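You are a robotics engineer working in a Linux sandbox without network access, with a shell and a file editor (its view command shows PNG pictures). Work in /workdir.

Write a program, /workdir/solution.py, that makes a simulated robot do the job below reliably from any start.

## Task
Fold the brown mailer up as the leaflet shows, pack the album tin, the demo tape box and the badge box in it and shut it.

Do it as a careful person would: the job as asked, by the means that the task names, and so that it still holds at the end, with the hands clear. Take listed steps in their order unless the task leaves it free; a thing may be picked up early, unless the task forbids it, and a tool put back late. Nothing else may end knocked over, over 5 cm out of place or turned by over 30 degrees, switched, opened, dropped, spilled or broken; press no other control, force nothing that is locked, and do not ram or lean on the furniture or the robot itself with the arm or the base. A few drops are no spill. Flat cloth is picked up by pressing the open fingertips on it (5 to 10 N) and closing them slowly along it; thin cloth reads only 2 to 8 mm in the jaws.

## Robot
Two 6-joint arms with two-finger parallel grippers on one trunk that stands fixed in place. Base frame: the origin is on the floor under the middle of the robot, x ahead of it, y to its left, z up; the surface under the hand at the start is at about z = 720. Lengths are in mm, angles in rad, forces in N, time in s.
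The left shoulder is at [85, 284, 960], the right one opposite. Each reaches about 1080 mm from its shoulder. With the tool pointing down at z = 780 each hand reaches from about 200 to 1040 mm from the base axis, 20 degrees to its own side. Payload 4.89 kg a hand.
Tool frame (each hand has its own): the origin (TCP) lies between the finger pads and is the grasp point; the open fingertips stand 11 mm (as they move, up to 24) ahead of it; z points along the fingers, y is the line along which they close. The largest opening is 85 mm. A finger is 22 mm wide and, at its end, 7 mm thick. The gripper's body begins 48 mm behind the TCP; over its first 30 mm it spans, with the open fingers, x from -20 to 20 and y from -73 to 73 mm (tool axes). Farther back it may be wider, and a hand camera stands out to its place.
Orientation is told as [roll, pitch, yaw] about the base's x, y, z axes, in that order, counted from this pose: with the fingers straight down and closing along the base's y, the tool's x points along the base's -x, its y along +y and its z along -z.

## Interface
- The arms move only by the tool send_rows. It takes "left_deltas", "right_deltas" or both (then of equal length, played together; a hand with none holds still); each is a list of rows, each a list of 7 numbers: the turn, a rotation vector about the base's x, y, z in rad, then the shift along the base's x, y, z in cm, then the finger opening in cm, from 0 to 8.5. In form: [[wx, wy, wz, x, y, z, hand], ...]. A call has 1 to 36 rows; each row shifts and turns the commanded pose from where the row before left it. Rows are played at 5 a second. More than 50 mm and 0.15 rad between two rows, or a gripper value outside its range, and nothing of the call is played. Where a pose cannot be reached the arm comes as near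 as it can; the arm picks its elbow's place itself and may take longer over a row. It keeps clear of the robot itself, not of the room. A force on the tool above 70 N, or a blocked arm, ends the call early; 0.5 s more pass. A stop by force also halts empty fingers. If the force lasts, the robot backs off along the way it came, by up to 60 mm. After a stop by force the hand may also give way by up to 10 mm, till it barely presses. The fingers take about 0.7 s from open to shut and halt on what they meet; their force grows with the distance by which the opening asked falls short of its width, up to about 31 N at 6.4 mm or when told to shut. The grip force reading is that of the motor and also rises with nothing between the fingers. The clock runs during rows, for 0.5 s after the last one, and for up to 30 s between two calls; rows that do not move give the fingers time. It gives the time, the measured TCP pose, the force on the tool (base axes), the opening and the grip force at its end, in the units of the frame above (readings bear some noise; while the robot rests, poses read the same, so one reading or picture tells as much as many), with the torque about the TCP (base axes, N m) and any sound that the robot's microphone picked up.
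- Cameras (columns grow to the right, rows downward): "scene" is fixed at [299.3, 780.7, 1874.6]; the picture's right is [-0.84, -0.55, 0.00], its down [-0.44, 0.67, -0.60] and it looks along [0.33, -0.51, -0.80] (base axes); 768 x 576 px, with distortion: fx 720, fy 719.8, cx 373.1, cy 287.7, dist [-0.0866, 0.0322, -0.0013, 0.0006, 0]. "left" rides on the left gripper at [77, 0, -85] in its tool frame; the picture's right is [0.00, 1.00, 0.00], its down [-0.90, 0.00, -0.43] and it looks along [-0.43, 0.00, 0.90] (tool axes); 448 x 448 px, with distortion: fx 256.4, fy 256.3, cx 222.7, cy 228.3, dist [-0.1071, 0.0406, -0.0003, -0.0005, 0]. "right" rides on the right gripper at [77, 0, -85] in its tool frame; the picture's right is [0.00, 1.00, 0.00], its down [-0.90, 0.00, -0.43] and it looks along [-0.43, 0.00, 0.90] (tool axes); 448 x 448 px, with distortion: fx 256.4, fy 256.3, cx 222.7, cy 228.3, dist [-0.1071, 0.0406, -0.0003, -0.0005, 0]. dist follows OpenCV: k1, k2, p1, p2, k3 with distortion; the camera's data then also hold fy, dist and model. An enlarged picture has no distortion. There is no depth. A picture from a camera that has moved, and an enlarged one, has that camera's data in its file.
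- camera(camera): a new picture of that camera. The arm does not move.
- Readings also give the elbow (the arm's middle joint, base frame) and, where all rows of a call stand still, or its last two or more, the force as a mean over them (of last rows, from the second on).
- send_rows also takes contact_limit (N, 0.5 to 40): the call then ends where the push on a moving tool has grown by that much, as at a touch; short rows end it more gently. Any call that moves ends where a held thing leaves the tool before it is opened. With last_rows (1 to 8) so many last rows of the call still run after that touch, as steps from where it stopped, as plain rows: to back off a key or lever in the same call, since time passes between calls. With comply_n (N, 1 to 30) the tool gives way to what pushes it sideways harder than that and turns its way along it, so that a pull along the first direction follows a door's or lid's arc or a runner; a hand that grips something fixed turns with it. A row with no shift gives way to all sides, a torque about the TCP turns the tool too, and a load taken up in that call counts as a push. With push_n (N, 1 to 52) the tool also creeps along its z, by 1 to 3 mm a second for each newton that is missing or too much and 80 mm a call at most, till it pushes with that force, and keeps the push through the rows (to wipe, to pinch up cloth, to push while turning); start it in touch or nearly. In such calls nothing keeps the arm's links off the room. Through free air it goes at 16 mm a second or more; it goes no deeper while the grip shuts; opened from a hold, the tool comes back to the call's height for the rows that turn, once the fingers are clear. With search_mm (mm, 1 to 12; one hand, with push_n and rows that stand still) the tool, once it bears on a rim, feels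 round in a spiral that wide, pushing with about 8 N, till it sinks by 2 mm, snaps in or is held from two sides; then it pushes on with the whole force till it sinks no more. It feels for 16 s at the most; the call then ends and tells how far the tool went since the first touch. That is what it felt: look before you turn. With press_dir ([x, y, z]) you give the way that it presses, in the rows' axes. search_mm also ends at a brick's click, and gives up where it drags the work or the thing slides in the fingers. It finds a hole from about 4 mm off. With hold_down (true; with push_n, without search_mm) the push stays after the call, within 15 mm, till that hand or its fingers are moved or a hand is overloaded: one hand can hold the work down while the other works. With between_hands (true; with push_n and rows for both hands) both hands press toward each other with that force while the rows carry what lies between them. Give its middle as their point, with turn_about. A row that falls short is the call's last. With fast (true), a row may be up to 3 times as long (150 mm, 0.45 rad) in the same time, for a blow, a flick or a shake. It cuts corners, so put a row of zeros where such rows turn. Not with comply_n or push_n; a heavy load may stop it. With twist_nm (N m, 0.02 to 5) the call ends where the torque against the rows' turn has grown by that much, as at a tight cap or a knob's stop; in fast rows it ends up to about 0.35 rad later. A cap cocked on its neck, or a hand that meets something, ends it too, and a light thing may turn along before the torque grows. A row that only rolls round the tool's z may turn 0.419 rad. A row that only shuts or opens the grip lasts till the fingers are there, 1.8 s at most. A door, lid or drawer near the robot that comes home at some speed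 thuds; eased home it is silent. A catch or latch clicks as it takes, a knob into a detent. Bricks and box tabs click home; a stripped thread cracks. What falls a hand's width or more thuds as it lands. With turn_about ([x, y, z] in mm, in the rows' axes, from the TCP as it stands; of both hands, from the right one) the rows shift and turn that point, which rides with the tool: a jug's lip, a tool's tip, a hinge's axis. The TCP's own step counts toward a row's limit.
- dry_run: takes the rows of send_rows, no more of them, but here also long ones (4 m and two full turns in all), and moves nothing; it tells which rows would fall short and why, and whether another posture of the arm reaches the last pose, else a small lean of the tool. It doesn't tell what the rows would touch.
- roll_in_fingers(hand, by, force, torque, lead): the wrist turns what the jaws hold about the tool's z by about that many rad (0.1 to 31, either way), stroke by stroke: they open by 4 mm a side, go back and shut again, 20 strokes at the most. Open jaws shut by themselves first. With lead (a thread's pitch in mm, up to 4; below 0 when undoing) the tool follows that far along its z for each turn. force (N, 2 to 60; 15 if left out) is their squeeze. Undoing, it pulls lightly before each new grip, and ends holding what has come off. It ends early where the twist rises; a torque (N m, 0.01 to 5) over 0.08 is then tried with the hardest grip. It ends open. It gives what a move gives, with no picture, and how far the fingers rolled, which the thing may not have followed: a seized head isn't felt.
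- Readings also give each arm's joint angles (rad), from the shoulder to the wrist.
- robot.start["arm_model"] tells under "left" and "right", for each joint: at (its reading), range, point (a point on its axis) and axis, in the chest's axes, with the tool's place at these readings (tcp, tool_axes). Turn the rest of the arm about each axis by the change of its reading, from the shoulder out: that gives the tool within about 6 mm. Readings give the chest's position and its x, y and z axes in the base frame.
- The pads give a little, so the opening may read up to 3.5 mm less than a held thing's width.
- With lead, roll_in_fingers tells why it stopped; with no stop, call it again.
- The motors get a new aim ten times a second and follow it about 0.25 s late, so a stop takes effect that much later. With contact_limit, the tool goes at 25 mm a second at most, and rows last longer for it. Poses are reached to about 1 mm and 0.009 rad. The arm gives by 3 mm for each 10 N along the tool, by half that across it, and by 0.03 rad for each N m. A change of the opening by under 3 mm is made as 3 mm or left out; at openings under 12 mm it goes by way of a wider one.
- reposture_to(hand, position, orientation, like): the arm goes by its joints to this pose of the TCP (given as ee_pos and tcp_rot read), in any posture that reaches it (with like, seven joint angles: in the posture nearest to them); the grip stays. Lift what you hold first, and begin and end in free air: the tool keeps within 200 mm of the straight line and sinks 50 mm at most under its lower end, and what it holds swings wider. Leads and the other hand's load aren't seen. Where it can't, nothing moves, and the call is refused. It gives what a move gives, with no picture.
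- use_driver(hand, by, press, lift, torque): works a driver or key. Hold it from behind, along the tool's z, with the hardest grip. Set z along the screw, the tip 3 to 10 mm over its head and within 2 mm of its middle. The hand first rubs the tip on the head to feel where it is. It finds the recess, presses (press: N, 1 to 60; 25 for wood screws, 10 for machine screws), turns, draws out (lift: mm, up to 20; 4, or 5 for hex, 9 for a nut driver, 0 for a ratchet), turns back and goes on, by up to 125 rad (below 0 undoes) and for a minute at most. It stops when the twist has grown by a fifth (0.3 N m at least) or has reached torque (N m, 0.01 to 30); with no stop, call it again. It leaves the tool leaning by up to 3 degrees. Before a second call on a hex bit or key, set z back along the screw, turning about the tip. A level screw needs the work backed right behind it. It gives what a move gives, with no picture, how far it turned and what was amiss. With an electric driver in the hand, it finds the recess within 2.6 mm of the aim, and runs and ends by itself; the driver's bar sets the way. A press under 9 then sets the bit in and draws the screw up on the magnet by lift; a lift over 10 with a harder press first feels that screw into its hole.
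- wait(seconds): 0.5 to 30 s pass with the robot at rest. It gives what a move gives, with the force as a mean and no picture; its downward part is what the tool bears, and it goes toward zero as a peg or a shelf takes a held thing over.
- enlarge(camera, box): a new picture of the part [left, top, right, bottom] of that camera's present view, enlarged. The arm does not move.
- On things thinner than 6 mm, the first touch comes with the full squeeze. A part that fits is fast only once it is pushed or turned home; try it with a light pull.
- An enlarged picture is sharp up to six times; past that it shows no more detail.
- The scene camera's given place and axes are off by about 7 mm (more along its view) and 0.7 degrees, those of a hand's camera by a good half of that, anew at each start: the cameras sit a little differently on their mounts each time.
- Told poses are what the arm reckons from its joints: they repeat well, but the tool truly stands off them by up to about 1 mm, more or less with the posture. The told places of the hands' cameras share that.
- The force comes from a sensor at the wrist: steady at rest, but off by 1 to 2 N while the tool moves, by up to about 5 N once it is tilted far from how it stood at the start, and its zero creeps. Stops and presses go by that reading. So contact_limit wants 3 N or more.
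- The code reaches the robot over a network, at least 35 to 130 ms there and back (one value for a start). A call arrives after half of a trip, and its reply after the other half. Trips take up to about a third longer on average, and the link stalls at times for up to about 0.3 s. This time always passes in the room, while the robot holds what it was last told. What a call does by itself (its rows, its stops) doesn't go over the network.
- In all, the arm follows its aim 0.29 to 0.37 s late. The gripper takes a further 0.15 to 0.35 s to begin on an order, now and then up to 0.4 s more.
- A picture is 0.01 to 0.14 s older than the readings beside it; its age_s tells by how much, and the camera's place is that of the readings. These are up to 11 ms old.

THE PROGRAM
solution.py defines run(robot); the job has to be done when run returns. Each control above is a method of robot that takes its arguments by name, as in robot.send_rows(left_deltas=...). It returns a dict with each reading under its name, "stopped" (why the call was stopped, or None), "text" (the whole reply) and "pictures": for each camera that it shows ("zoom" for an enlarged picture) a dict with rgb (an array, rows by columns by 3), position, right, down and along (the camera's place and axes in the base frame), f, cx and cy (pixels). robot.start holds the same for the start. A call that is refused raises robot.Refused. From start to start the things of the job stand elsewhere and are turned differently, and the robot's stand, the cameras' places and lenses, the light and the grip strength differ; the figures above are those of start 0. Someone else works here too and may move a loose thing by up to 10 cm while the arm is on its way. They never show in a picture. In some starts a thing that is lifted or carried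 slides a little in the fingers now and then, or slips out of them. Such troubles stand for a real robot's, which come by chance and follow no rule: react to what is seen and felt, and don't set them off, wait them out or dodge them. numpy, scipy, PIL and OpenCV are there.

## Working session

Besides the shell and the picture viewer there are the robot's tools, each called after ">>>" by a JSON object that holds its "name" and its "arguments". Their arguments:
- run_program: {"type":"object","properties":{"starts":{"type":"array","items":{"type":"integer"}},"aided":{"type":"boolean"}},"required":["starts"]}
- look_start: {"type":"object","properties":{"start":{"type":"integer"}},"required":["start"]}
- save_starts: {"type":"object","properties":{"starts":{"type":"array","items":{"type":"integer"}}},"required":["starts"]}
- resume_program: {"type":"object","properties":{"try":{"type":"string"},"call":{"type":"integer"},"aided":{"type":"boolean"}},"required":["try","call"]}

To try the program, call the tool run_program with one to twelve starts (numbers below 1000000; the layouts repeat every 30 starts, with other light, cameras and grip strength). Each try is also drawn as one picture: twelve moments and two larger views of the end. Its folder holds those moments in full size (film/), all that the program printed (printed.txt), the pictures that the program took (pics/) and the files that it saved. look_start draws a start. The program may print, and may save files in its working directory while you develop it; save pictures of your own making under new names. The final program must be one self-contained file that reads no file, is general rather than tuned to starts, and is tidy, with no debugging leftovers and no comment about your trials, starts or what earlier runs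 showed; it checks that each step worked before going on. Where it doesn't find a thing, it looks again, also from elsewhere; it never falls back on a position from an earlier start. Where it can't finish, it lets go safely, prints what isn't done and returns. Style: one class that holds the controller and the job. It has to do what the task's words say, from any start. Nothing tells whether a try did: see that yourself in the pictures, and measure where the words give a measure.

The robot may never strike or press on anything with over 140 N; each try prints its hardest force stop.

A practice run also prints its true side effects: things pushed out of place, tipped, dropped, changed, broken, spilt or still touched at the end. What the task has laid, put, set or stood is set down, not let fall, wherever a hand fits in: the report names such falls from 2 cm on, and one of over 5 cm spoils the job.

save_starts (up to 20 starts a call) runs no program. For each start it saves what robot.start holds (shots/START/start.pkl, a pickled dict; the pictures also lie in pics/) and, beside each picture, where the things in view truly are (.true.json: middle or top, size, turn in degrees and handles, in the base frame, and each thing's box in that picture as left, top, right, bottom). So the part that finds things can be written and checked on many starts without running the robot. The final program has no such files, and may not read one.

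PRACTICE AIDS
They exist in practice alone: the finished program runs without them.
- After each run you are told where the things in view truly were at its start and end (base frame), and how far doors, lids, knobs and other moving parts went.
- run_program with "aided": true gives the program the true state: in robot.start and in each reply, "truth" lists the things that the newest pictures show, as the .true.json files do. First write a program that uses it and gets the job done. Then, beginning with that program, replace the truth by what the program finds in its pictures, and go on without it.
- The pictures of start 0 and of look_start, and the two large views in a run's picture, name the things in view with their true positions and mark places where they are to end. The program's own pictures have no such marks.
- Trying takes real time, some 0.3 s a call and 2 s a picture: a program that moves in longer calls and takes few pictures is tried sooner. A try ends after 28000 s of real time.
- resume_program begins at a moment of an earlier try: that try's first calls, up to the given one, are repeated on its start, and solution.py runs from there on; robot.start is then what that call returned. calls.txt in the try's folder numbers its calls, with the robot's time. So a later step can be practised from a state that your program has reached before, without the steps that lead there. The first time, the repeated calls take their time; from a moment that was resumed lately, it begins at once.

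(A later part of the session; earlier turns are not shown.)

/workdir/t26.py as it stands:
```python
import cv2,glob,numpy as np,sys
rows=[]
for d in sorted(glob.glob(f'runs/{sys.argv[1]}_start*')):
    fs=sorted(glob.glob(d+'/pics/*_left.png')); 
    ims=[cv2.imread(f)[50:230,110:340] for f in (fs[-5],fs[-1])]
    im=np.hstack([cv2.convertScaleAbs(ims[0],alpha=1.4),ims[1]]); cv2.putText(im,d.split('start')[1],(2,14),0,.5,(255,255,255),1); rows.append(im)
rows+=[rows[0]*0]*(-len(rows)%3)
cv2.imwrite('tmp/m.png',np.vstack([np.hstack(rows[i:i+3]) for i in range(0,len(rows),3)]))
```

>>> {"name": "run_program", "arguments": {"starts": [152,185,171,124,126,127,132,137,138,149]}}

```text
start 152: the program ran to its end; ended at 631 s after 271 calls; force stops 0; side effects: none; picture: runs/060_start152/film.png
truly, at the start (base frame, mm): brown mailer middle [718.0, 122.0, 721.0], turned -77.0 degrees; album tin middle [668.0, -172.0, 728.0], turned 34.0 degrees; brown mailer inside top [722.0, 123.0, 723.0], turned -77.0 degrees; demo tape box middle [915.0, -23.0, 728.0], turned 175.0 degrees; badge box middle [886.0, -139.0, 728.0], turned 17.0 degrees; sharp key middle [693.0, -400.0, 736.0], turned -87.0 degrees; black-dot key middle [723.0, -320.0, 730.0], turned -92.0 degrees; red-dot key middle [728.0, -255.0, 730.0], turned -87.0 degrees; sharp key middle [693.0, -450.0, 736.0], turned -92.0 degrees; sharp key middle [693.0, -500.0, 736.0], turned -89.0 degrees; brown mailer left front ear middle [598.0, 216.0, 721.0], turned to -0.0 degrees (shut 90.0, open 0.0); brown mailer front wall middle [622.0, 101.0, 721.0], turned to 0.0 degrees (shut 90.0, open 0.0); sharp key middle [693.0, -550.0, 736.0], turned -93.0 degrees; brown mailer left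 outer wall middle [690.0, 249.0, 721.0], turned to 0.0 degrees (shut 90.0, open 0.0); brown mailer left wall top middle [681.0, 288.0, 721.0], turned to 0.0 degrees (shut 90.0, open 0.0); brown mailer right inner wall middle [763.0, -82.0, 721.0], turned to 0.0 degrees (shut 90.0, open 0.0)
truly, at the end (base frame, mm): brown mailer right wall top middle [700.0, 124.0, 795.0], turned to 85.8 degrees (shut 90.0, open 0.0); brown mailer right front ear middle [666.0, 125.0, 757.0], turned to 89.6 degrees (shut 90.0, open 0.0); brown mailer right outer wall middle [700.0, 121.0, 758.0], turned to 89.6 degrees (shut 90.0, open 0.0); brown mailer right lid wing middle [701.0, 133.0, 765.0], turned to 90.7 degrees (shut 90.0, open 0.0); brown mailer right inner wall middle [700.0, 128.0, 759.0], turned to 93.6 degrees (shut 90.0, open 0.0); brown mailer lid middle [702.0, 214.0, 793.0], turned to 90.8 degrees (shut 90.0, open 0.0); brown mailer left wall top middle [703.0, 304.0, 795.0], turned to 88.8 degrees (shut 90.0, open 0.0); brown mailer back wall middle [762.0, 213.0, 758.0], turned to 91.0 degrees (shut 90.0, open 0.0); brown mailer left lid wing middle [704.0, 296.0, 765.0], turned to 90.1 degrees (shut 90.0, open 0.0); brown mailer left inner wall middle [703.0, 301.0, 759.0], turned to 90.6 degrees (shut 90.0, open 0.0); brown mailer tuck flap middle [642.0, 215.0, 758.0], turned to 88.9 degrees (shut 90.0, open 0.0); brown mailer front wall middle [639.0, 215.0, 758.0], turned to 89.3 degrees (shut 90.0, open 0.0); brown mailer left outer wall middle [703.0, 308.0, 758.0], turned to 89.6 degrees (shut 90.0, open 0.0); red-dot key middle [728.0, -255.0, 730.0], turned -87.0 degrees; black-dot key middle [723.0, -320.0, 730.0], turned -92.0 degrees; purple-dot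 key middle [898.0, -255.0, 730.0], turned -88.0 degrees
truly, parts that move: brown mailer left front ear turns from 90 (shut) to 0 (open) degrees: -0 at the start, -78.9 to 169.1 on the way, 89.5 at the end; brown mailer front wall turns from 90 (shut) to 0 (open) degrees: 0 at the start, -0.2 to 161.9 on the way, 89.3 at the end; brown mailer left outer wall turns from 90 (shut) to 0 (open) degrees: 0 at the start, 0 to 90.3 on the way, 89.6 at the end; brown mailer left wall top turns from 90 (shut) to 0 (open) degrees: 0 at the start, 0 to 99.6 on the way, 88.8 at the end; brown mailer right inner wall turns from 90 (shut) to 0 (open) degrees: 0 at the start, 0 to 109.3 on the way, 93.6 at the end; brown mailer right wall top turns from 90 (shut) to 0 (open) degrees: 0 at the start, 0 to 99.5 on the way, 85.8 at the end; brown mailer left back ear turns from 90 (shut) to 0 (open) degrees: 0 at the start, -1.4 to 171.8 on the way, 89.6 at the end; brown mailer back wall turns from 90 (shut) to 0 (open) degrees: -0 at the start, -0 to 135.8 on the way, 91 at the end
The mailer is folded, packed and shut.

start 185: the program ran to its end; ended at 646 s after 283 calls; force stops 0; side effects: none; picture: runs/060_start185/film.png
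truly, at the start (base frame, mm): brown mailer middle [655.0, 257.0, 721.0], turned -76.0 degrees; album tin middle [661.0, -116.0, 728.0], turned -106.0 degrees; brown mailer inside top [659.0, 258.0, 723.0], turned -76.0 degrees; demo tape box middle [912.0, -58.0, 728.0], turned 14.0 degrees; badge box middle [881.0, 108.0, 728.0], turned 65.0 degrees; red-dot key middle [678.0, -205.0, 730.0], turned -87.0 degrees; black-dot key middle [673.0, -270.0, 730.0], turned -92.0 degrees; purple-dot key middle [848.0, -205.0, 730.0], turned -88.0 degrees; sharp key middle [643.0, -350.0, 736.0], turned -87.0 degrees; brown mailer left front ear middle [532.0, 347.0, 721.0], turned to -0.0 degrees (shut 90.0, open 0.0); yellow-dot key middle [848.0, -270.0, 730.0], turned -93.0 degrees; brown mailer left outer wall middle [622.0, 383.0, 721.0], turned to 0.0 degrees (shut 90.0, open 0.0); brown mailer left wall top middle [612.0, 422.0, 721.0], turned to 0.0 degrees (shut 90.0, open 0.0); brown mailer left inner wall middle [603.0, 460.0, 721.0], turned to 0.0 degrees (shut 90.0, open 0.0); sharp key middle [643.0, -400.0, 736.0], turned -92.0 degrees; brown mailer front wall middle [560.0, 233.0, 721.0], turned to 0.0 degrees (shut 90.0, open 0.0)
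truly, at the end (base frame, mm): brown mailer middle [665.0, 249.0, 721.0], turned -92.0 degrees; brown mailer right wall top middle [662.0, 159.0, 795.0], turned to 87.6 degrees (shut 90.0, open 0.0); brown mailer right front ear middle [628.0, 160.0, 757.0], turned to 89.5 degrees (shut 90.0, open 0.0); brown mailer right outer wall middle [662.0, 155.0, 758.0], turned to 89.6 degrees (shut 90.0, open 0.0); brown mailer right lid wing middle [663.0, 167.0, 766.0], turned to 90.9 degrees (shut 90.0, open 0.0); brown mailer right inner wall middle [662.0, 163.0, 759.0], turned to 91.8 degrees (shut 90.0, open 0.0); brown mailer lid middle [665.0, 249.0, 793.0], turned to 90.1 degrees (shut 90.0, open 0.0); brown mailer left wall top middle [667.0, 339.0, 795.0], turned to 89.7 degrees (shut 90.0, open 0.0); brown mailer back wall middle [726.0, 247.0, 758.0], turned to 90.9 degrees (shut 90.0, open 0.0); brown mailer left lid wing middle [668.0, 331.0, 766.0], turned to 90.1 degrees (shut 90.0, open 0.0); brown mailer left inner wall middle [667.0, 335.0, 759.0], turned to 89.7 degrees (shut 90.0, open 0.0); brown mailer tuck flap middle [606.0, 251.0, 759.0], turned to 89.5 degrees (shut 90.0, open 0.0); brown mailer front wall middle [603.0, 251.0, 758.0], turned to 89.2 degrees (shut 90.0, open 0.0); brown mailer left outer wall middle [667.0, 342.0, 758.0], turned to 89.6 degrees (shut 90.0, open 0.0); red-dot key middle [678.0, -205.0, 730.0], turned -87.0 degrees; black-dot key middle [673.0, -270.0, 730.0], turned -92.0 degrees
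truly, parts that move: brown mailer left front ear turns from 90 (shut) to 0 (open) degrees: -0 at the start, -78.8 to 169.6 on the way, 89.5 at the end; brown mailer left outer wall turns from 90 (shut) to 0 (open) degrees: 0 at the start, 0 to 90.3 on the way, 89.6 at the end; brown mailer left wall top turns from 90 (shut) to 0 (open) degrees: 0 at the start, 0 to 99.6 on the way, 89.7 at the end; brown mailer left inner wall turns from 90 (shut) to 0 (open) degrees: 0 at the start, 0 to 103.8 on the way, 89.7 at the end; brown mailer front wall turns from 90 (shut) to 0 (open) degrees: 0 at the start, 0 to 161.9 on the way, 89.2 at the end; brown mailer right back ear turns from 90 (shut) to 0 (open) degrees: 0 at the start, -1.4 to 172 on the way, 89.6 at the end; brown mailer right outer wall turns from 90 (shut) to 0 (open) degrees: 0 at the start, -0.7 to 90.3 on the way, 89.6 at the end; brown mailer back wall turns from 90 (shut) to 0 (open) degrees: -0 at the start, -0.1 to 135.8 on the way, 90.9 at the end
The mailer is folded, packed and shut.

start 171: the program ran to its end; ended at 616 s after 274 calls; force stops 0; side effects: none; picture: runs/060_start171/film.png
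truly, at the start (base frame, mm): brown mailer middle [703.0, 160.0, 721.0], turned -72.0 degrees; album tin middle [677.0, -233.0, 728.0], turned -18.0 degrees; brown mailer inside top [707.0, 161.0, 723.0], turned -72.0 degrees; demo tape box middle [902.0, -95.0, 728.0], turned 141.0 degrees; badge box middle [709.0, -142.0, 728.0], turned -152.0 degrees; red-dot key middle [678.0, -355.0, 730.0], turned -87.0 degrees; brown mailer left outer wall middle [664.0, 283.0, 721.0], turned to 0.0 degrees (shut 90.0, open 0.0); brown mailer left back ear middle [760.0, 301.0, 721.0], turned to 0.0 degrees (shut 90.0, open 0.0); brown mailer left wall top middle [652.0, 321.0, 721.0], turned to 0.0 degrees (shut 90.0, open 0.0); black-dot key middle [673.0, -420.0, 730.0], turned -92.0 degrees; brown mailer left inner wall middle [640.0, 359.0, 721.0], turned to 0.0 degrees (shut 90.0, open 0.0); brown mailer back wall middle [797.0, 189.0, 721.0], turned to -0.0 degrees (shut 90.0, open 0.0); brown mailer left front ear middle [575.0, 242.0, 721.0], turned to -0.0 degrees (shut 90.0, open 0.0); sharp key middle [643.0, -500.0, 736.0], turned -87.0 degrees; brown mailer left lid wing middle [855.0, 323.0, 721.0], turned to 0.0 degrees (shut 90.0, open 0.0); purple-dot key middle [848.0, -355.0, 730.0], turned -88.0 degrees
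truly, at the end (base frame, mm): brown mailer right wall top middle [663.0, 157.0, 795.0], turned to 85.7 degrees (shut 90.0, open 0.0); brown mailer right front ear middle [629.0, 158.0, 757.0], turned to 89.5 degrees (shut 90.0, open 0.0); brown mailer right outer wall middle [663.0, 153.0, 758.0], turned to 89.6 degrees (shut 90.0, open 0.0); brown mailer right lid wing middle [664.0, 165.0, 766.0], turned to 90.3 degrees (shut 90.0, open 0.0); brown mailer right inner wall middle [663.0, 160.0, 759.0], turned to 93.7 degrees (shut 90.0, open 0.0); brown mailer lid middle [667.0, 247.0, 793.0], turned to 90.4 degrees (shut 90.0, open 0.0); brown mailer left wall top middle [670.0, 337.0, 795.0], turned to 87.0 degrees (shut 90.0, open 0.0); brown mailer back wall middle [727.0, 245.0, 758.0], turned to 90.9 degrees (shut 90.0, open 0.0); brown mailer left lid wing middle [671.0, 329.0, 766.0], turned to 90.0 degrees (shut 90.0, open 0.0); brown mailer left inner wall middle [670.0, 333.0, 759.0], turned to 92.4 degrees (shut 90.0, open 0.0); brown mailer tuck flap middle [608.0, 249.0, 759.0], turned to 89.3 degrees (shut 90.0, open 0.0); brown mailer front wall middle [605.0, 249.0, 758.0], turned to 89.3 degrees (shut 90.0, open 0.0); brown mailer left outer wall middle [670.0, 340.0, 758.0], turned to 89.6 degrees (shut 90.0, open 0.0); red-dot key middle [678.0, -355.0, 730.0], turned -87.0 degrees
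truly, parts that move: brown mailer left outer wall turns from 90 (shut) to 0 (open) degrees: 0 at the start, 0 to 90.1 on the way, 89.6 at the end; brown mailer left back ear turns from 90 (shut) to 0 (open) degrees: 0 at the start, -0.9 to 172 on the way, 89.6 at the end; brown mailer left wall top turns from 90 (shut) to 0 (open) degrees: 0 at the start, 0 to 99.3 on the way, 87 at the end; brown mailer left inner wall turns from 90 (shut) to 0 (open) degrees: 0 at the start, 0 to 110 on the way, 92.4 at the end; brown mailer back wall turns from 90 (shut) to 0 (open) degrees: -0 at the start, -0.1 to 135.2 on the way, 90.9 at the end; brown mailer left front ear turns from 90 (shut) to 0 (open) degrees: -0 at the start, -78.8 to 168.6 on the way, 89.5 at the end; brown mailer left lid wing turns from 90 (shut) to 0 (open) degrees: 0 at the start, -0.4 to 172 on the way, 90 at the end; brown mailer front wall turns from 90 (shut) to 0 (open) degrees: 0 at the start, 0 to 161.9 on the way, 89.3 at the end
The mailer is folded, packed and shut.

start 124: the program ran to its end; ended at 642 s after 279 calls; force stops 0; side effects: none; picture: runs/060_start124/film.png
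truly, at the start (base frame, mm): brown mailer middle [765.0, 160.0, 721.0], turned -5.0 degrees; album tin middle [691.0, -99.0, 728.0], turned 98.0 degrees; brown mailer inside top [766.0, 164.0, 723.0], turned -5.0 degrees; demo tape box middle [591.0, -99.0, 728.0], turned 79.0 degrees; badge box middle [718.0, -232.0, 728.0], turned -16.0 degrees; brown mailer left lid wing middle [675.0, 364.0, 721.0], turned to 0.0 degrees (shut 90.0, open 0.0); brown mailer lid middle [784.0, 354.0, 721.0], turned to -0.0 degrees (shut 90.0, open 0.0); brown mailer left back ear middle [658.0, 267.0, 721.0], turned to 0.0 degrees (shut 90.0, open 0.0); brown mailer tuck flap middle [793.0, 446.0, 721.0], turned to -0.0 degrees (shut 90.0, open 0.0); brown mailer back wall middle [775.0, 258.0, 721.0], turned to -0.0 degrees (shut 90.0, open 0.0); brown mailer right lid wing middle [893.0, 343.0, 721.0], turned to 0.0 degrees (shut 90.0, open 0.0); red-dot key middle [678.0, -305.0, 730.0], turned -87.0 degrees; brown mailer left outer wall middle [636.0, 172.0, 721.0], turned to -0.0 degrees (shut 90.0, open 0.0); brown mailer right back ear middle [892.0, 245.0, 721.0], turned to 0.0 degrees (shut 90.0, open 0.0); brown mailer left wall top middle [596.0, 176.0, 721.0], turned to 0.0 degrees (shut 90.0, open 0.0); black-dot key middle [673.0, -370.0, 730.0], turned -92.0 degrees
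truly, at the end (base frame, mm): brown mailer middle [659.0, 253.0, 721.0], turned -91.0 degrees; brown mailer right wall top middle [658.0, 163.0, 795.0], turned to 86.6 degrees (shut 90.0, open 0.0); brown mailer right front ear middle [624.0, 164.0, 757.0], turned to 89.5 degrees (shut 90.0, open 0.0); brown mailer right outer wall middle [658.0, 160.0, 758.0], turned to 89.6 degrees (shut 90.0, open 0.0); brown mailer right lid wing middle [659.0, 172.0, 767.0], turned to 90.4 degrees (shut 90.0, open 0.0); brown mailer right inner wall middle [658.0, 167.0, 759.0], turned to 92.8 degrees (shut 90.0, open 0.0); brown mailer lid middle [660.0, 253.0, 794.0], turned to 89.6 degrees (shut 90.0, open 0.0); brown mailer left wall top middle [660.0, 344.0, 795.0], turned to 88.4 degrees (shut 90.0, open 0.0); brown mailer back wall middle [720.0, 253.0, 758.0], turned to 90.9 degrees (shut 90.0, open 0.0); brown mailer left lid wing middle [661.0, 335.0, 767.0], turned to 90.2 degrees (shut 90.0, open 0.0); brown mailer left inner wall middle [660.0, 340.0, 759.0], turned to 91.0 degrees (shut 90.0, open 0.0); brown mailer tuck flap middle [600.0, 254.0, 760.0], turned to 90.0 degrees (shut 90.0, open 0.0); brown mailer front wall middle [597.0, 254.0, 758.0], turned to 89.3 degrees (shut 90.0, open 0.0); brown mailer left outer wall middle [660.0, 347.0, 758.0], turned to 89.6 degrees (shut 90.0, open 0.0); red-dot key middle [678.0, -305.0, 730.0], turned -87.0 degrees; black-dot key middle [673.0, -370.0, 730.0], turned -92.0 degrees
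truly, parts that move: brown mailer left lid wing turns from 90 (shut) to 0 (open) degrees: 0 at the start, -0.4 to 172 on the way, 90.2 at the end; brown mailer lid turns from 90 (shut) to 0 (open) degrees: -0 at the start, -37.1 to 89.6 on the way, 89.6 at the end; brown mailer left back ear turns from 90 (shut) to 0 (open) degrees: 0 at the start, -1.7 to 171.6 on the way, 89.6 at the end; brown mailer tuck flap turns from 90 (shut) to 0 (open) degrees: -0 at the start, -0 to 110.6 on the way, 90 at the end; brown mailer back wall turns from 90 (shut) to 0 (open) degrees: -0 at the start, -0 to 136.8 on the way, 90.9 at the end; brown mailer right lid wing turns from 90 (shut) to 0 (open) degrees: 0 at the start, -2.3 to 172 on the way, 90.4 at the end; brown mailer left outer wall turns from 90 (shut) to 0 (open) degrees: -0 at the start, -0 to 90.3 on the way, 89.6 at the end; brown mailer right back ear turns from 90 (shut) to 0 (open) degrees: 0 at the start, -1.6 to 172 on the way, 89.6 at the end
The mailer is folded, packed and shut.

start 126: the program ran to its end; ended at 622 s after 275 calls; force stops 0; side effects: none; picture: runs/060_start126/film.png
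truly, at the start (base frame, mm): brown mailer middle [713.0, 245.0, 721.0], turned -69.0 degrees; album tin middle [710.0, -147.0, 728.0], turned 95.0 degrees; brown mailer inside top [716.0, 246.0, 723.0], turned -69.0 degrees; demo tape box middle [806.0, -167.0, 728.0], turned 41.0 degrees; badge box middle [918.0, 10.0, 728.0], turned 178.0 degrees; brown mailer left outer wall middle [667.0, 367.0, 721.0], turned to 0.0 degrees (shut 90.0, open 0.0); brown mailer left front ear middle [581.0, 321.0, 721.0], turned to -0.0 degrees (shut 90.0, open 0.0); brown mailer front wall middle [621.0, 210.0, 721.0], turned to 0.0 degrees (shut 90.0, open 0.0); brown mailer left wall top middle [652.0, 404.0, 721.0], turned to 0.0 degrees (shut 90.0, open 0.0); brown mailer left back ear middle [761.0, 389.0, 721.0], turned to 0.0 degrees (shut 90.0, open 0.0); brown mailer back wall middle [804.0, 280.0, 721.0], turned to -0.0 degrees (shut 90.0, open 0.0); brown mailer left inner wall middle [639.0, 441.0, 721.0], turned to 0.0 degrees (shut 90.0, open 0.0); brown mailer right front ear middle [664.0, 101.0, 721.0], turned to -0.0 degrees (shut 90.0, open 0.0); brown mailer right outer wall middle [759.0, 123.0, 721.0], turned to 0.0 degrees (shut 90.0, open 0.0); brown mailer right back ear middle [845.0, 169.0, 721.0], turned to 0.0 degrees (shut 90.0, open 0.0); brown mailer left lid wing middle [856.0, 416.0, 721.0], turned to 0.0 degrees (shut 90.0, open 0.0)
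truly, at the end (base frame, mm): brown mailer middle [702.0, 216.0, 721.0], turned -91.0 degrees; brown mailer right wall top middle [701.0, 126.0, 795.0], turned to 86.4 degrees (shut 90.0, open 0.0); brown mailer right front ear middle [666.0, 127.0, 757.0], turned to 89.5 degrees (shut 90.0, open 0.0); brown mailer right outer wall middle [700.0, 123.0, 758.0], turned to 89.6 degrees (shut 90.0, open 0.0); brown mailer right lid wing middle [701.0, 135.0, 767.0], turned to 90.7 degrees (shut 90.0, open 0.0); brown mailer right inner wall middle [701.0, 130.0, 759.0], turned to 93.1 degrees (shut 90.0, open 0.0); brown mailer lid middle [703.0, 216.0, 795.0], turned to 88.8 degrees (shut 90.0, open 0.0); brown mailer left wall top middle [704.0, 307.0, 795.0], turned to 88.2 degrees (shut 90.0, open 0.0); brown mailer back wall middle [763.0, 215.0, 758.0], turned to 91.0 degrees (shut 90.0, open 0.0); brown mailer left lid wing middle [704.0, 298.0, 767.0], turned to 89.9 degrees (shut 90.0, open 0.0); brown mailer tuck flap middle [644.0, 218.0, 762.0], turned to 90.9 degrees (shut 90.0, open 0.0); brown mailer left inner wall middle [704.0, 303.0, 759.0], turned to 91.3 degrees (shut 90.0, open 0.0); brown mailer front wall middle [641.0, 218.0, 758.0], turned to 89.2 degrees (shut 90.0, open 0.0); brown mailer left outer wall middle [705.0, 310.0, 758.0], turned to 89.6 degrees (shut 90.0, open 0.0); brown mailer left front ear middle [670.0, 307.0, 757.0], turned to 89.5 degrees (shut 90.0, open 0.0); red-dot key middle [728.0, -255.0, 730.0], turned -87.0 degrees
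truly, parts that move: brown mailer left outer wall turns from 90 (shut) to 0 (open) degrees: 0 at the start, 0 to 90.3 on the way, 89.6 at the end; brown mailer left front ear turns from 90 (shut) to 0 (open) degrees: -0 at the start, -78.8 to 169.9 on the way, 89.5 at the end; brown mailer front wall turns from 90 (shut) to 0 (open) degrees: 0 at the start, -1.5 to 161.9 on the way, 89.2 at the end; brown mailer left wall top turns from 90 (shut) to 0 (open) degrees: 0 at the start, 0 to 99.6 on the way, 88.2 at the end; brown mailer left back ear turns from 90 (shut) to 0 (open) degrees: 0 at the start, -1.6 to 172 on the way, 89.6 at the end; brown mailer back wall turns from 90 (shut) to 0 (open) degrees: -0 at the start, -0 to 136.4 on the way, 91 at the end; brown mailer left inner wall turns from 90 (shut) to 0 (open) degrees: 0 at the start, 0 to 109.5 on the way, 91.3 at the end; brown mailer right front ear turns from 90 (shut) to 0 (open) degrees: -0 at the start, -78.8 to 169.7 on the way, 89.5 at the end
The mailer is folded, packed and shut.

start 127: the program ran to its end; ended at 630 s after 271 calls; force stops 0; side effects: none; picture: runs/060_start127/film.png
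truly, at the start (base frame, mm): brown mailer middle [710.0, 274.0, 721.0], turned -140.0 degrees; album tin middle [654.0, -95.0, 728.0], turned 14.0 degrees; brown mailer inside top [713.0, 271.0, 723.0], turned -140.0 degrees; demo tape box middle [962.0, -28.0, 728.0], turned -23.0 degrees; badge box middle [862.0, -130.0, 728.0], turned 20.0 degrees; brown mailer front wall middle [648.0, 349.0, 721.0], turned to 0.0 degrees (shut 90.0, open 0.0); brown mailer left front ear middle [740.0, 423.0, 721.0], turned to -0.0 degrees (shut 90.0, open 0.0); brown mailer left outer wall middle [811.0, 357.0, 721.0], turned to 0.0 degrees (shut 90.0, open 0.0); brown mailer left wall top middle [841.0, 382.0, 721.0], turned to 0.0 degrees (shut 90.0, open 0.0); brown mailer right front ear middle [558.0, 274.0, 721.0], turned to -0.0 degrees (shut 90.0, open 0.0); brown mailer back wall middle [773.0, 198.0, 721.0], turned to -0.0 degrees (shut 90.0, open 0.0); brown mailer right outer wall middle [610.0, 191.0, 721.0], turned to -0.0 degrees (shut 90.0, open 0.0); brown mailer left back ear middle [863.0, 274.0, 721.0], turned to 0.0 degrees (shut 90.0, open 0.0); brown mailer left inner wall middle [872.0, 407.0, 721.0], turned to 0.0 degrees (shut 90.0, open 0.0); brown mailer right wall top middle [579.0, 166.0, 721.0], turned to 0.0 degrees (shut 90.0, open 0.0); brown mailer right back ear middle [681.0, 124.0, 721.0], turned to 0.0 degrees (shut 90.0, open 0.0)
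truly, at the end (base frame, mm): brown mailer middle [652.0, 253.0, 721.0], turned -92.0 degrees; brown mailer right wall top middle [650.0, 163.0, 795.0], turned to 86.2 degrees (shut 90.0, open 0.0); brown mailer right front ear middle [615.0, 164.0, 757.0], turned to 89.6 degrees (shut 90.0, open 0.0); brown mailer right outer wall middle [649.0, 160.0, 758.0], turned to 89.6 degrees (shut 90.0, open 0.0); brown mailer right lid wing middle [650.0, 171.0, 766.0], turned to 90.8 degrees (shut 90.0, open 0.0); brown mailer right inner wall middle [650.0, 167.0, 759.0], turned to 93.2 degrees (shut 90.0, open 0.0); brown mailer lid middle [653.0, 253.0, 794.0], turned to 89.7 degrees (shut 90.0, open 0.0); brown mailer left wall top middle [655.0, 343.0, 795.0], turned to 89.5 degrees (shut 90.0, open 0.0); brown mailer back wall middle [713.0, 251.0, 758.0], turned to 90.9 degrees (shut 90.0, open 0.0); brown mailer left lid wing middle [655.0, 335.0, 766.0], turned to 90.1 degrees (shut 90.0, open 0.0); brown mailer left inner wall middle [655.0, 339.0, 759.0], turned to 89.9 degrees (shut 90.0, open 0.0); brown mailer tuck flap middle [593.0, 255.0, 760.0], turned to 89.9 degrees (shut 90.0, open 0.0); brown mailer front wall middle [590.0, 255.0, 758.0], turned to 89.4 degrees (shut 90.0, open 0.0); brown mailer left outer wall middle [655.0, 347.0, 758.0], turned to 89.6 degrees (shut 90.0, open 0.0); red-dot key middle [678.0, -305.0, 730.0], turned -87.0 degrees; black-dot key middle [673.0, -370.0, 730.0], turned -92.0 degrees
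truly, parts that move: brown mailer front wall turns from 90 (shut) to 0 (open) degrees: 0 at the start, 0 to 161.9 on the way, 89.4 at the end; brown mailer left front ear turns from 90 (shut) to 0 (open) degrees: -0 at the start, -78.8 to 170.3 on the way, 89.5 at the end; brown mailer left outer wall turns from 90 (shut) to 0 (open) degrees: 0 at the start, 0 to 90.3 on the way, 89.6 at the end; brown mailer left wall top turns from 90 (shut) to 0 (open) degrees: 0 at the start, 0 to 99.5 on the way, 89.5 at the end; brown mailer right front ear turns from 90 (shut) to 0 (open) degrees: -0 at the start, -78.8 to 169.4 on the way, 89.6 at the end; brown mailer back wall turns from 90 (shut) to 0 (open) degrees: -0 at the start, -0 to 135.7 on the way, 90.9 at the end; brown mailer right outer wall turns from 90 (shut) to 0 (open) degrees: -0 at the start, -0.6 to 90.3 on the way, 89.6 at the end; brown mailer left back ear turns from 90 (shut) to 0 (open) degrees: 0 at the start, -1.4 to 172 on the way, 89.6 at the end
The mailer is folded, packed and shut.

start 132: the program ran to its end; ended at 670 s after 287 calls; force stops 0; side effects: none; picture: runs/060_start132/film.png
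truly, at the start (base frame, mm): brown mailer middle [737.0, 179.0, 721.0], turned -60.0 degrees; album tin middle [608.0, -70.0, 728.0], turned 91.0 degrees; brown mailer inside top [741.0, 181.0, 723.0], turned -60.0 degrees; demo tape box middle [728.0, -101.0, 728.0], turned -46.0 degrees; badge box middle [950.0, 49.0, 728.0], turned 26.0 degrees; red-dot key middle [678.0, -205.0, 730.0], turned -87.0 degrees; black-dot key middle [673.0, -270.0, 730.0], turned -92.0 degrees; brown mailer right front ear middle [711.0, 29.0, 721.0], turned to -0.0 degrees (shut 90.0, open 0.0); sharp key middle [643.0, -350.0, 736.0], turned -87.0 degrees; purple-dot key middle [848.0, -205.0, 730.0], turned -88.0 degrees; brown mailer left wall top middle [653.0, 327.0, 721.0], turned to 0.0 degrees (shut 90.0, open 0.0); brown mailer left inner wall middle [634.0, 361.0, 721.0], turned to 0.0 degrees (shut 90.0, open 0.0); brown mailer left front ear middle [595.0, 234.0, 721.0], turned to -0.0 degrees (shut 90.0, open 0.0); brown mailer left outer wall middle [673.0, 292.0, 721.0], turned to 0.0 degrees (shut 90.0, open 0.0); trackball ball middle [884.0, -111.0, 744.0], turned 3.0 degrees; yellow-dot key middle [848.0, -270.0, 730.0], turned -93.0 degrees
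truly, at the end (base frame, mm): brown mailer right wall top middle [652.0, 160.0, 795.0], turned to 86.1 degrees (shut 90.0, open 0.0); brown mailer right front ear middle [618.0, 161.0, 757.0], turned to 89.6 degrees (shut 90.0, open 0.0); brown mailer right outer wall middle [652.0, 157.0, 758.0], turned to 89.6 degrees (shut 90.0, open 0.0); brown mailer right lid wing middle [653.0, 168.0, 766.0], turned to 90.7 degrees (shut 90.0, open 0.0); brown mailer right inner wall middle [652.0, 164.0, 759.0], turned to 93.3 degrees (shut 90.0, open 0.0); brown mailer lid middle [654.0, 250.0, 793.0], turned to 90.3 degrees (shut 90.0, open 0.0); brown mailer left wall top middle [656.0, 340.0, 795.0], turned to 88.7 degrees (shut 90.0, open 0.0); brown mailer back wall middle [715.0, 249.0, 758.0], turned to 90.9 degrees (shut 90.0, open 0.0); brown mailer left lid wing middle [657.0, 332.0, 766.0], turned to 90.7 degrees (shut 90.0, open 0.0); brown mailer left inner wall middle [656.0, 336.0, 759.0], turned to 90.7 degrees (shut 90.0, open 0.0); brown mailer tuck flap middle [595.0, 251.0, 759.0], turned to 89.3 degrees (shut 90.0, open 0.0); brown mailer front wall middle [592.0, 251.0, 758.0], turned to 89.4 degrees (shut 90.0, open 0.0); brown mailer left outer wall middle [656.0, 344.0, 758.0], turned to 89.6 degrees (shut 90.0, open 0.0); red-dot key middle [678.0, -205.0, 730.0], turned -87.0 degrees; black-dot key middle [673.0, -270.0, 730.0], turned -92.0 degrees; trackball ball middle [884.0, -111.0, 744.0], turned 3.0 degrees
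truly, parts that move: brown mailer right front ear turns from 90 (shut) to 0 (open) degrees: -0 at the start, -78.8 to 167.9 on the way, 89.6 at the end; brown mailer left wall top turns from 90 (shut) to 0 (open) degrees: 0 at the start, 0 to 99.5 on the way, 88.7 at the end; brown mailer left inner wall turns from 90 (shut) to 0 (open) degrees: 0 at the start, 0 to 109.4 on the way, 90.7 at the end; brown mailer left front ear turns from 90 (shut) to 0 (open) degrees: -0 at the start, -78.8 to 167.8 on the way, 89.5 at the end; brown mailer left outer wall turns from 90 (shut) to 0 (open) degrees: 0 at the start, 0 to 90.3 on the way, 89.6 at the end; brown mailer back wall turns from 90 (shut) to 0 (open) degrees: -0 at the start, -0.1 to 136.8 on the way, 90.9 at the end; brown mailer front wall turns from 90 (shut) to 0 (open) degrees: 0 at the start, 0 to 161.8 on the way, 89.4 at the end; brown mailer left back ear turns from 90 (shut) to 0 (open) degrees: 0 at the start, -1.9 to 172 on the way, 89.6 at the end
The mailer is folded, packed and shut.

start 137: the program ran to its end; ended at 632 s after 271 calls; force stops 0; side effects: none; picture: runs/060_start137/film.png
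truly, at the start (base frame, mm): brown mailer middle [718.0, 253.0, 721.0], turned -72.0 degrees; album tin middle [647.0, 5.0, 728.0], turned 86.0 degrees; brown mailer inside top [722.0, 254.0, 723.0], turned -72.0 degrees; demo tape box middle [901.0, -11.0, 728.0], turned -98.0 degrees; badge box middle [654.0, -141.0, 728.0], turned 158.0 degrees; brown mailer left inner wall middle [653.0, 451.0, 721.0], turned to 0.0 degrees (shut 90.0, open 0.0); brown mailer left wall top middle [666.0, 414.0, 721.0], turned to 0.0 degrees (shut 90.0, open 0.0); brown mailer left outer wall middle [678.0, 376.0, 721.0], turned to 0.0 degrees (shut 90.0, open 0.0); brown mailer left back ear middle [774.0, 394.0, 721.0], turned to 0.0 degrees (shut 90.0, open 0.0); brown mailer left front ear middle [590.0, 335.0, 721.0], turned to -0.0 degrees (shut 90.0, open 0.0); red-dot key middle [728.0, -255.0, 730.0], turned -87.0 degrees; brown mailer left lid wing middle [869.0, 416.0, 721.0], turned to 0.0 degrees (shut 90.0, open 0.0); brown mailer back wall middle [811.0, 283.0, 721.0], turned to -0.0 degrees (shut 90.0, open 0.0); brown mailer front wall middle [625.0, 222.0, 721.0], turned to 0.0 degrees (shut 90.0, open 0.0); black-dot key middle [723.0, -320.0, 730.0], turned -92.0 degrees; sharp key middle [693.0, -400.0, 736.0], turned -87.0 degrees
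truly, at the end (base frame, mm): brown mailer right wall top middle [699.0, 124.0, 795.0], turned to 86.7 degrees (shut 90.0, open 0.0); brown mailer right front ear middle [665.0, 125.0, 757.0], turned to 89.5 degrees (shut 90.0, open 0.0); brown mailer right outer wall middle [699.0, 121.0, 758.0], turned to 89.6 degrees (shut 90.0, open 0.0); brown mailer right lid wing middle [700.0, 132.0, 766.0], turned to 90.5 degrees (shut 90.0, open 0.0); brown mailer right inner wall middle [699.0, 128.0, 759.0], turned to 92.7 degrees (shut 90.0, open 0.0); brown mailer lid middle [701.0, 214.0, 793.0], turned to 90.2 degrees (shut 90.0, open 0.0); brown mailer left wall top middle [703.0, 304.0, 795.0], turned to 88.0 degrees (shut 90.0, open 0.0); brown mailer back wall middle [762.0, 213.0, 758.0], turned to 90.9 degrees (shut 90.0, open 0.0); brown mailer left lid wing middle [704.0, 296.0, 766.0], turned to 90.0 degrees (shut 90.0, open 0.0); brown mailer left inner wall middle [703.0, 301.0, 759.0], turned to 91.4 degrees (shut 90.0, open 0.0); brown mailer tuck flap middle [642.0, 216.0, 759.0], turned to 89.5 degrees (shut 90.0, open 0.0); brown mailer front wall middle [639.0, 216.0, 758.0], turned to 89.3 degrees (shut 90.0, open 0.0); brown mailer left outer wall middle [704.0, 308.0, 758.0], turned to 89.6 degrees (shut 90.0, open 0.0); red-dot key middle [728.0, -255.0, 730.0], turned -87.0 degrees; black-dot key middle [723.0, -320.0, 730.0], turned -92.0 degrees; purple-dot key middle [898.0, -255.0, 730.0], turned -88.0 degrees
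truly, parts that move: brown mailer left inner wall turns from 90 (shut) to 0 (open) degrees: 0 at the start, 0 to 107 on the way, 91.4 at the end; brown mailer left wall top turns from 90 (shut) to 0 (open) degrees: 0 at the start, 0 to 99.6 on the way, 88 at the end; brown mailer left outer wall turns from 90 (shut) to 0 (open) degrees: 0 at the start, 0 to 90.3 on the way, 89.6 at the end; brown mailer left back ear turns from 90 (shut) to 0 (open) degrees: 0 at the start, -1.4 to 172 on the way, 89.6 at the end; brown mailer left front ear turns from 90 (shut) to 0 (open) degrees: -0 at the start, -78.8 to 170.5 on the way, 89.5 at the end; brown mailer left lid wing turns from 90 (shut) to 0 (open) degrees: 0 at the start, -0.9 to 172 on the way, 90 at the end; brown mailer back wall turns from 90 (shut) to 0 (open) degrees: -0 at the start, -0 to 136.3 on the way, 90.9 at the end; brown mailer front wall turns from 90 (shut) to 0 (open) degrees: 0 at the start, 0 to 161.7 on the way, 89.3 at the end
The mailer is folded, packed and shut.

start 138: the program ran to its end; ended at 618 s after 275 calls; force stops 0; side effects: none; picture: runs/060_start138/film.png
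truly, at the start (base frame, mm): brown mailer middle [707.0, 262.0, 721.0], turned -74.0 degrees; album tin middle [778.0, -88.0, 728.0], turned 127.0 degrees; brown mailer inside top [711.0, 263.0, 723.0], turned -74.0 degrees; demo tape box middle [991.0, 32.0, 728.0], turned 142.0 degrees; badge box middle [662.0, -81.0, 728.0], turned -93.0 degrees; brown mailer left front ear middle [582.0, 348.0, 721.0], turned to -0.0 degrees (shut 90.0, open 0.0); brown mailer left wall top middle [660.0, 425.0, 721.0], turned to 0.0 degrees (shut 90.0, open 0.0); brown mailer left outer wall middle [671.0, 387.0, 721.0], turned to 0.0 degrees (shut 90.0, open 0.0); red-dot key middle [728.0, -255.0, 730.0], turned -87.0 degrees; brown mailer left inner wall middle [650.0, 463.0, 721.0], turned to 0.0 degrees (shut 90.0, open 0.0); black-dot key middle [723.0, -320.0, 730.0], turned -92.0 degrees; brown mailer front wall middle [614.0, 235.0, 721.0], turned to 0.0 degrees (shut 90.0, open 0.0); brown mailer left back ear middle [768.0, 402.0, 721.0], turned to 0.0 degrees (shut 90.0, open 0.0); sharp key middle [693.0, -400.0, 736.0], turned -87.0 degrees; brown mailer back wall middle [802.0, 289.0, 721.0], turned to -0.0 degrees (shut 90.0, open 0.0); sharp key middle [693.0, -450.0, 736.0], turned -92.0 degrees
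truly, at the end (base frame, mm): brown mailer right wall top middle [696.0, 124.0, 795.0], turned to 86.5 degrees (shut 90.0, open 0.0); brown mailer right front ear middle [662.0, 125.0, 757.0], turned to 89.5 degrees (shut 90.0, open 0.0); brown mailer right outer wall middle [696.0, 121.0, 758.0], turned to 89.6 degrees (shut 90.0, open 0.0); brown mailer right lid wing middle [697.0, 133.0, 766.0], turned to 90.1 degrees (shut 90.0, open 0.0); brown mailer right inner wall middle [696.0, 128.0, 759.0], turned to 92.9 degrees (shut 90.0, open 0.0); brown mailer lid middle [699.0, 214.0, 793.0], turned to 90.2 degrees (shut 90.0, open 0.0); brown mailer left wall top middle [701.0, 305.0, 795.0], turned to 88.7 degrees (shut 90.0, open 0.0); brown mailer back wall middle [759.0, 213.0, 758.0], turned to 91.0 degrees (shut 90.0, open 0.0); brown mailer left lid wing middle [701.0, 297.0, 766.0], turned to 89.7 degrees (shut 90.0, open 0.0); brown mailer left inner wall middle [701.0, 301.0, 759.0], turned to 90.7 degrees (shut 90.0, open 0.0); brown mailer tuck flap middle [640.0, 216.0, 759.0], turned to 89.4 degrees (shut 90.0, open 0.0); brown mailer front wall middle [637.0, 216.0, 758.0], turned to 89.3 degrees (shut 90.0, open 0.0); brown mailer left outer wall middle [701.0, 308.0, 758.0], turned to 89.6 degrees (shut 90.0, open 0.0); red-dot key middle [728.0, -255.0, 730.0], turned -87.0 degrees; trackball ball middle [926.0, -143.0, 744.0], turned -8.0 degrees; odds dish middle [926.0, -143.0, 729.0], turned 3.0 degrees
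truly, parts that move: brown mailer left front ear turns from 90 (shut) to 0 (open) degrees: -0 at the start, -78.7 to 168.5 on the way, 89.5 at the end; brown mailer left wall top turns from 90 (shut) to 0 (open) degrees: 0 at the start, 0 to 99.4 on the way, 88.7 at the end; brown mailer left outer wall turns from 90 (shut) to 0 (open) degrees: 0 at the start, 0 to 90.3 on the way, 89.6 at the end; brown mailer left inner wall turns from 90 (shut) to 0 (open) degrees: 0 at the start, 0 to 109.1 on the way, 90.7 at the end; brown mailer front wall turns from 90 (shut) to 0 (open) degrees: 0 at the start, -0.2 to 161.7 on the way, 89.3 at the end; brown mailer left back ear turns from 90 (shut) to 0 (open) degrees: 0 at the start, -1.4 to 172 on the way, 89.6 at the end; brown mailer back wall turns from 90 (shut) to 0 (open) degrees: -0 at the start, -0 to 135.7 on the way, 91 at the end; brown mailer right outer wall turns from 90 (shut) to 0 (open) degrees: 0 at the start, -0.4 to 90.3 on the way, 89.6 at the end
The mailer is folded, packed and shut.

start 149: the program ran to its end; ended at 634 s after 271 calls; force stops 0; side effects: none; picture: runs/060_start149/film.png
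truly, at the start (base frame, mm): brown mailer middle [712.0, 302.0, 721.0], turned -132.0 degrees; album tin middle [766.0, -126.0, 728.0], turned 164.0 degrees; brown mailer inside top [715.0, 300.0, 723.0], turned -132.0 degrees; demo tape box middle [984.0, -24.0, 728.0], turned 166.0 degrees; badge box middle [674.0, -15.0, 728.0], turned 15.0 degrees; black-dot key middle [673.0, -270.0, 730.0], turned -92.0 degrees; red-dot key middle [678.0, -205.0, 730.0], turned -87.0 degrees; sharp key middle [643.0, -350.0, 736.0], turned -87.0 degrees; brown mailer right front ear middle [561.0, 280.0, 721.0], turned to -0.0 degrees (shut 90.0, open 0.0); purple-dot key middle [848.0, -205.0, 730.0], turned -88.0 degrees; yellow-dot key middle [848.0, -270.0, 730.0], turned -93.0 degrees; brown mailer front wall middle [639.0, 368.0, 721.0], turned to 0.0 degrees (shut 90.0, open 0.0); sharp key middle [643.0, -400.0, 736.0], turned -92.0 degrees; sharp key middle [643.0, -450.0, 736.0], turned -89.0 degrees; brown mailer right outer wall middle [625.0, 206.0, 721.0], turned to 0.0 degrees (shut 90.0, open 0.0); brown mailer right wall top middle [598.0, 176.0, 721.0], turned to 0.0 degrees (shut 90.0, open 0.0)
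truly, at the end (base frame, mm): brown mailer right wall top middle [651.0, 165.0, 795.0], turned to 87.6 degrees (shut 90.0, open 0.0); brown mailer right front ear middle [617.0, 166.0, 757.0], turned to 89.5 degrees (shut 90.0, open 0.0); brown mailer right outer wall middle [651.0, 162.0, 758.0], turned to 89.6 degrees (shut 90.0, open 0.0); brown mailer right lid wing middle [652.0, 174.0, 766.0], turned to 90.8 degrees (shut 90.0, open 0.0); brown mailer right inner wall middle [651.0, 169.0, 759.0], turned to 91.8 degrees (shut 90.0, open 0.0); brown mailer lid middle [654.0, 255.0, 794.0], turned to 90.0 degrees (shut 90.0, open 0.0); brown mailer left wall top middle [656.0, 346.0, 795.0], turned to 89.6 degrees (shut 90.0, open 0.0); brown mailer back wall middle [714.0, 254.0, 758.0], turned to 90.9 degrees (shut 90.0, open 0.0); brown mailer left lid wing middle [656.0, 337.0, 766.0], turned to 90.1 degrees (shut 90.0, open 0.0); brown mailer left inner wall middle [656.0, 342.0, 759.0], turned to 89.9 degrees (shut 90.0, open 0.0); brown mailer tuck flap middle [595.0, 257.0, 759.0], turned to 89.7 degrees (shut 90.0, open 0.0); brown mailer left outer wall middle [656.0, 349.0, 758.0], turned to 89.6 degrees (shut 90.0, open 0.0); brown mailer front wall middle [592.0, 257.0, 758.0], turned to 89.3 degrees (shut 90.0, open 0.0); red-dot key middle [678.0, -205.0, 730.0], turned -87.0 degrees; black-dot key middle [673.0, -270.0, 730.0], turned -92.0 degrees; purple-dot key middle [848.0, -205.0, 730.0], turned -88.0 degrees
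truly, parts that move: brown mailer right front ear turns from 90 (shut) to 0 (open) degrees: -0 at the start, -78.8 to 168.5 on the way, 89.5 at the end; brown mailer front wall turns from 90 (shut) to 0 (open) degrees: 0 at the start, 0 to 161.8 on the way, 89.3 at the end; brown mailer right outer wall turns from 90 (shut) to 0 (open) degrees: 0 at the start, -0.1 to 90.3 on the way, 89.6 at the end; brown mailer right wall top turns from 90 (shut) to 0 (open) degrees: 0 at the start, 0 to 99.4 on the way, 87.6 at the end; brown mailer back wall turns from 90 (shut) to 0 (open) degrees: -0 at the start, -0.1 to 135.3 on the way, 90.9 at the end; brown mailer right back ear turns from 90 (shut) to 0 (open) degrees: 0 at the start, -1.2 to 172 on the way, 89.6 at the end; brown mailer right lid wing turns from 90 (shut) to 0 (open) degrees: 0 at the start, -1.7 to 172 on the way, 90.8 at the end; brown mailer lid turns from 90 (shut) to 0 (open) degrees: -0 at the start, -36.2 to 90 on the way, 90 at the end
The mailer is folded, packed and shut.
```

```bash
cd /workdir; cmp solution.py final_060.py && cmp solution.py runs/060_start149/solution.py && echo same; python3 t26.py 060; python3 - <<'E'
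import cv2,glob,numpy as np
m=cv2.imread('tmp/m.png')
fs=sorted(glob.glob('runs/060_start149/pics/*_right.png'))[-7:]
row=np.hstack([cv2.resize(cv2.imread(f),(197,197)) for f in fs]); row=np.pad(row,((0,0),(0,m.shape[1]-row.shape[1]),(0,0)))
cv2.imwrite('tmp/m.png',np.vstack([m,row]))
E
grep -n "open(\|import \|truth\|self.log\|print(" solution.py
```

```text
same
6:import re
7:from itertools import product
9:import cv2
10:import numpy as np
11:from scipy.optimize import least_squares
12:from scipy.spatial.transform import Rotation
321:                print(f"Stopped: {trouble}. Not done: {', '.join(name for name, _ in steps[k:])}.")
323:        print("The mailer is folded, packed and shut.")
424:                print(f"The {hand} hand may not be clear: {trouble}.")
```

View /workdir/tmp/m.png

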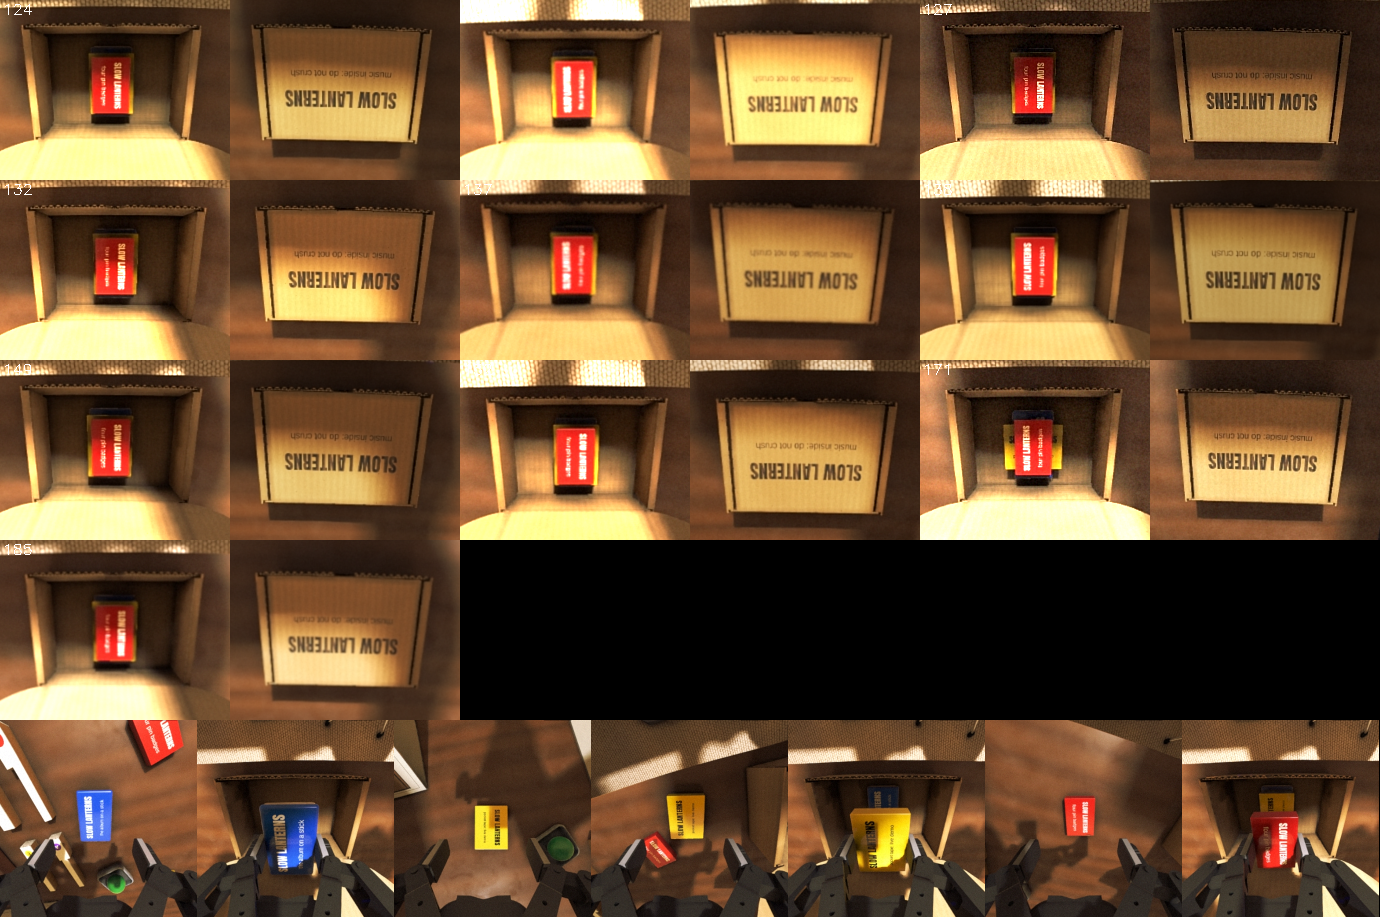

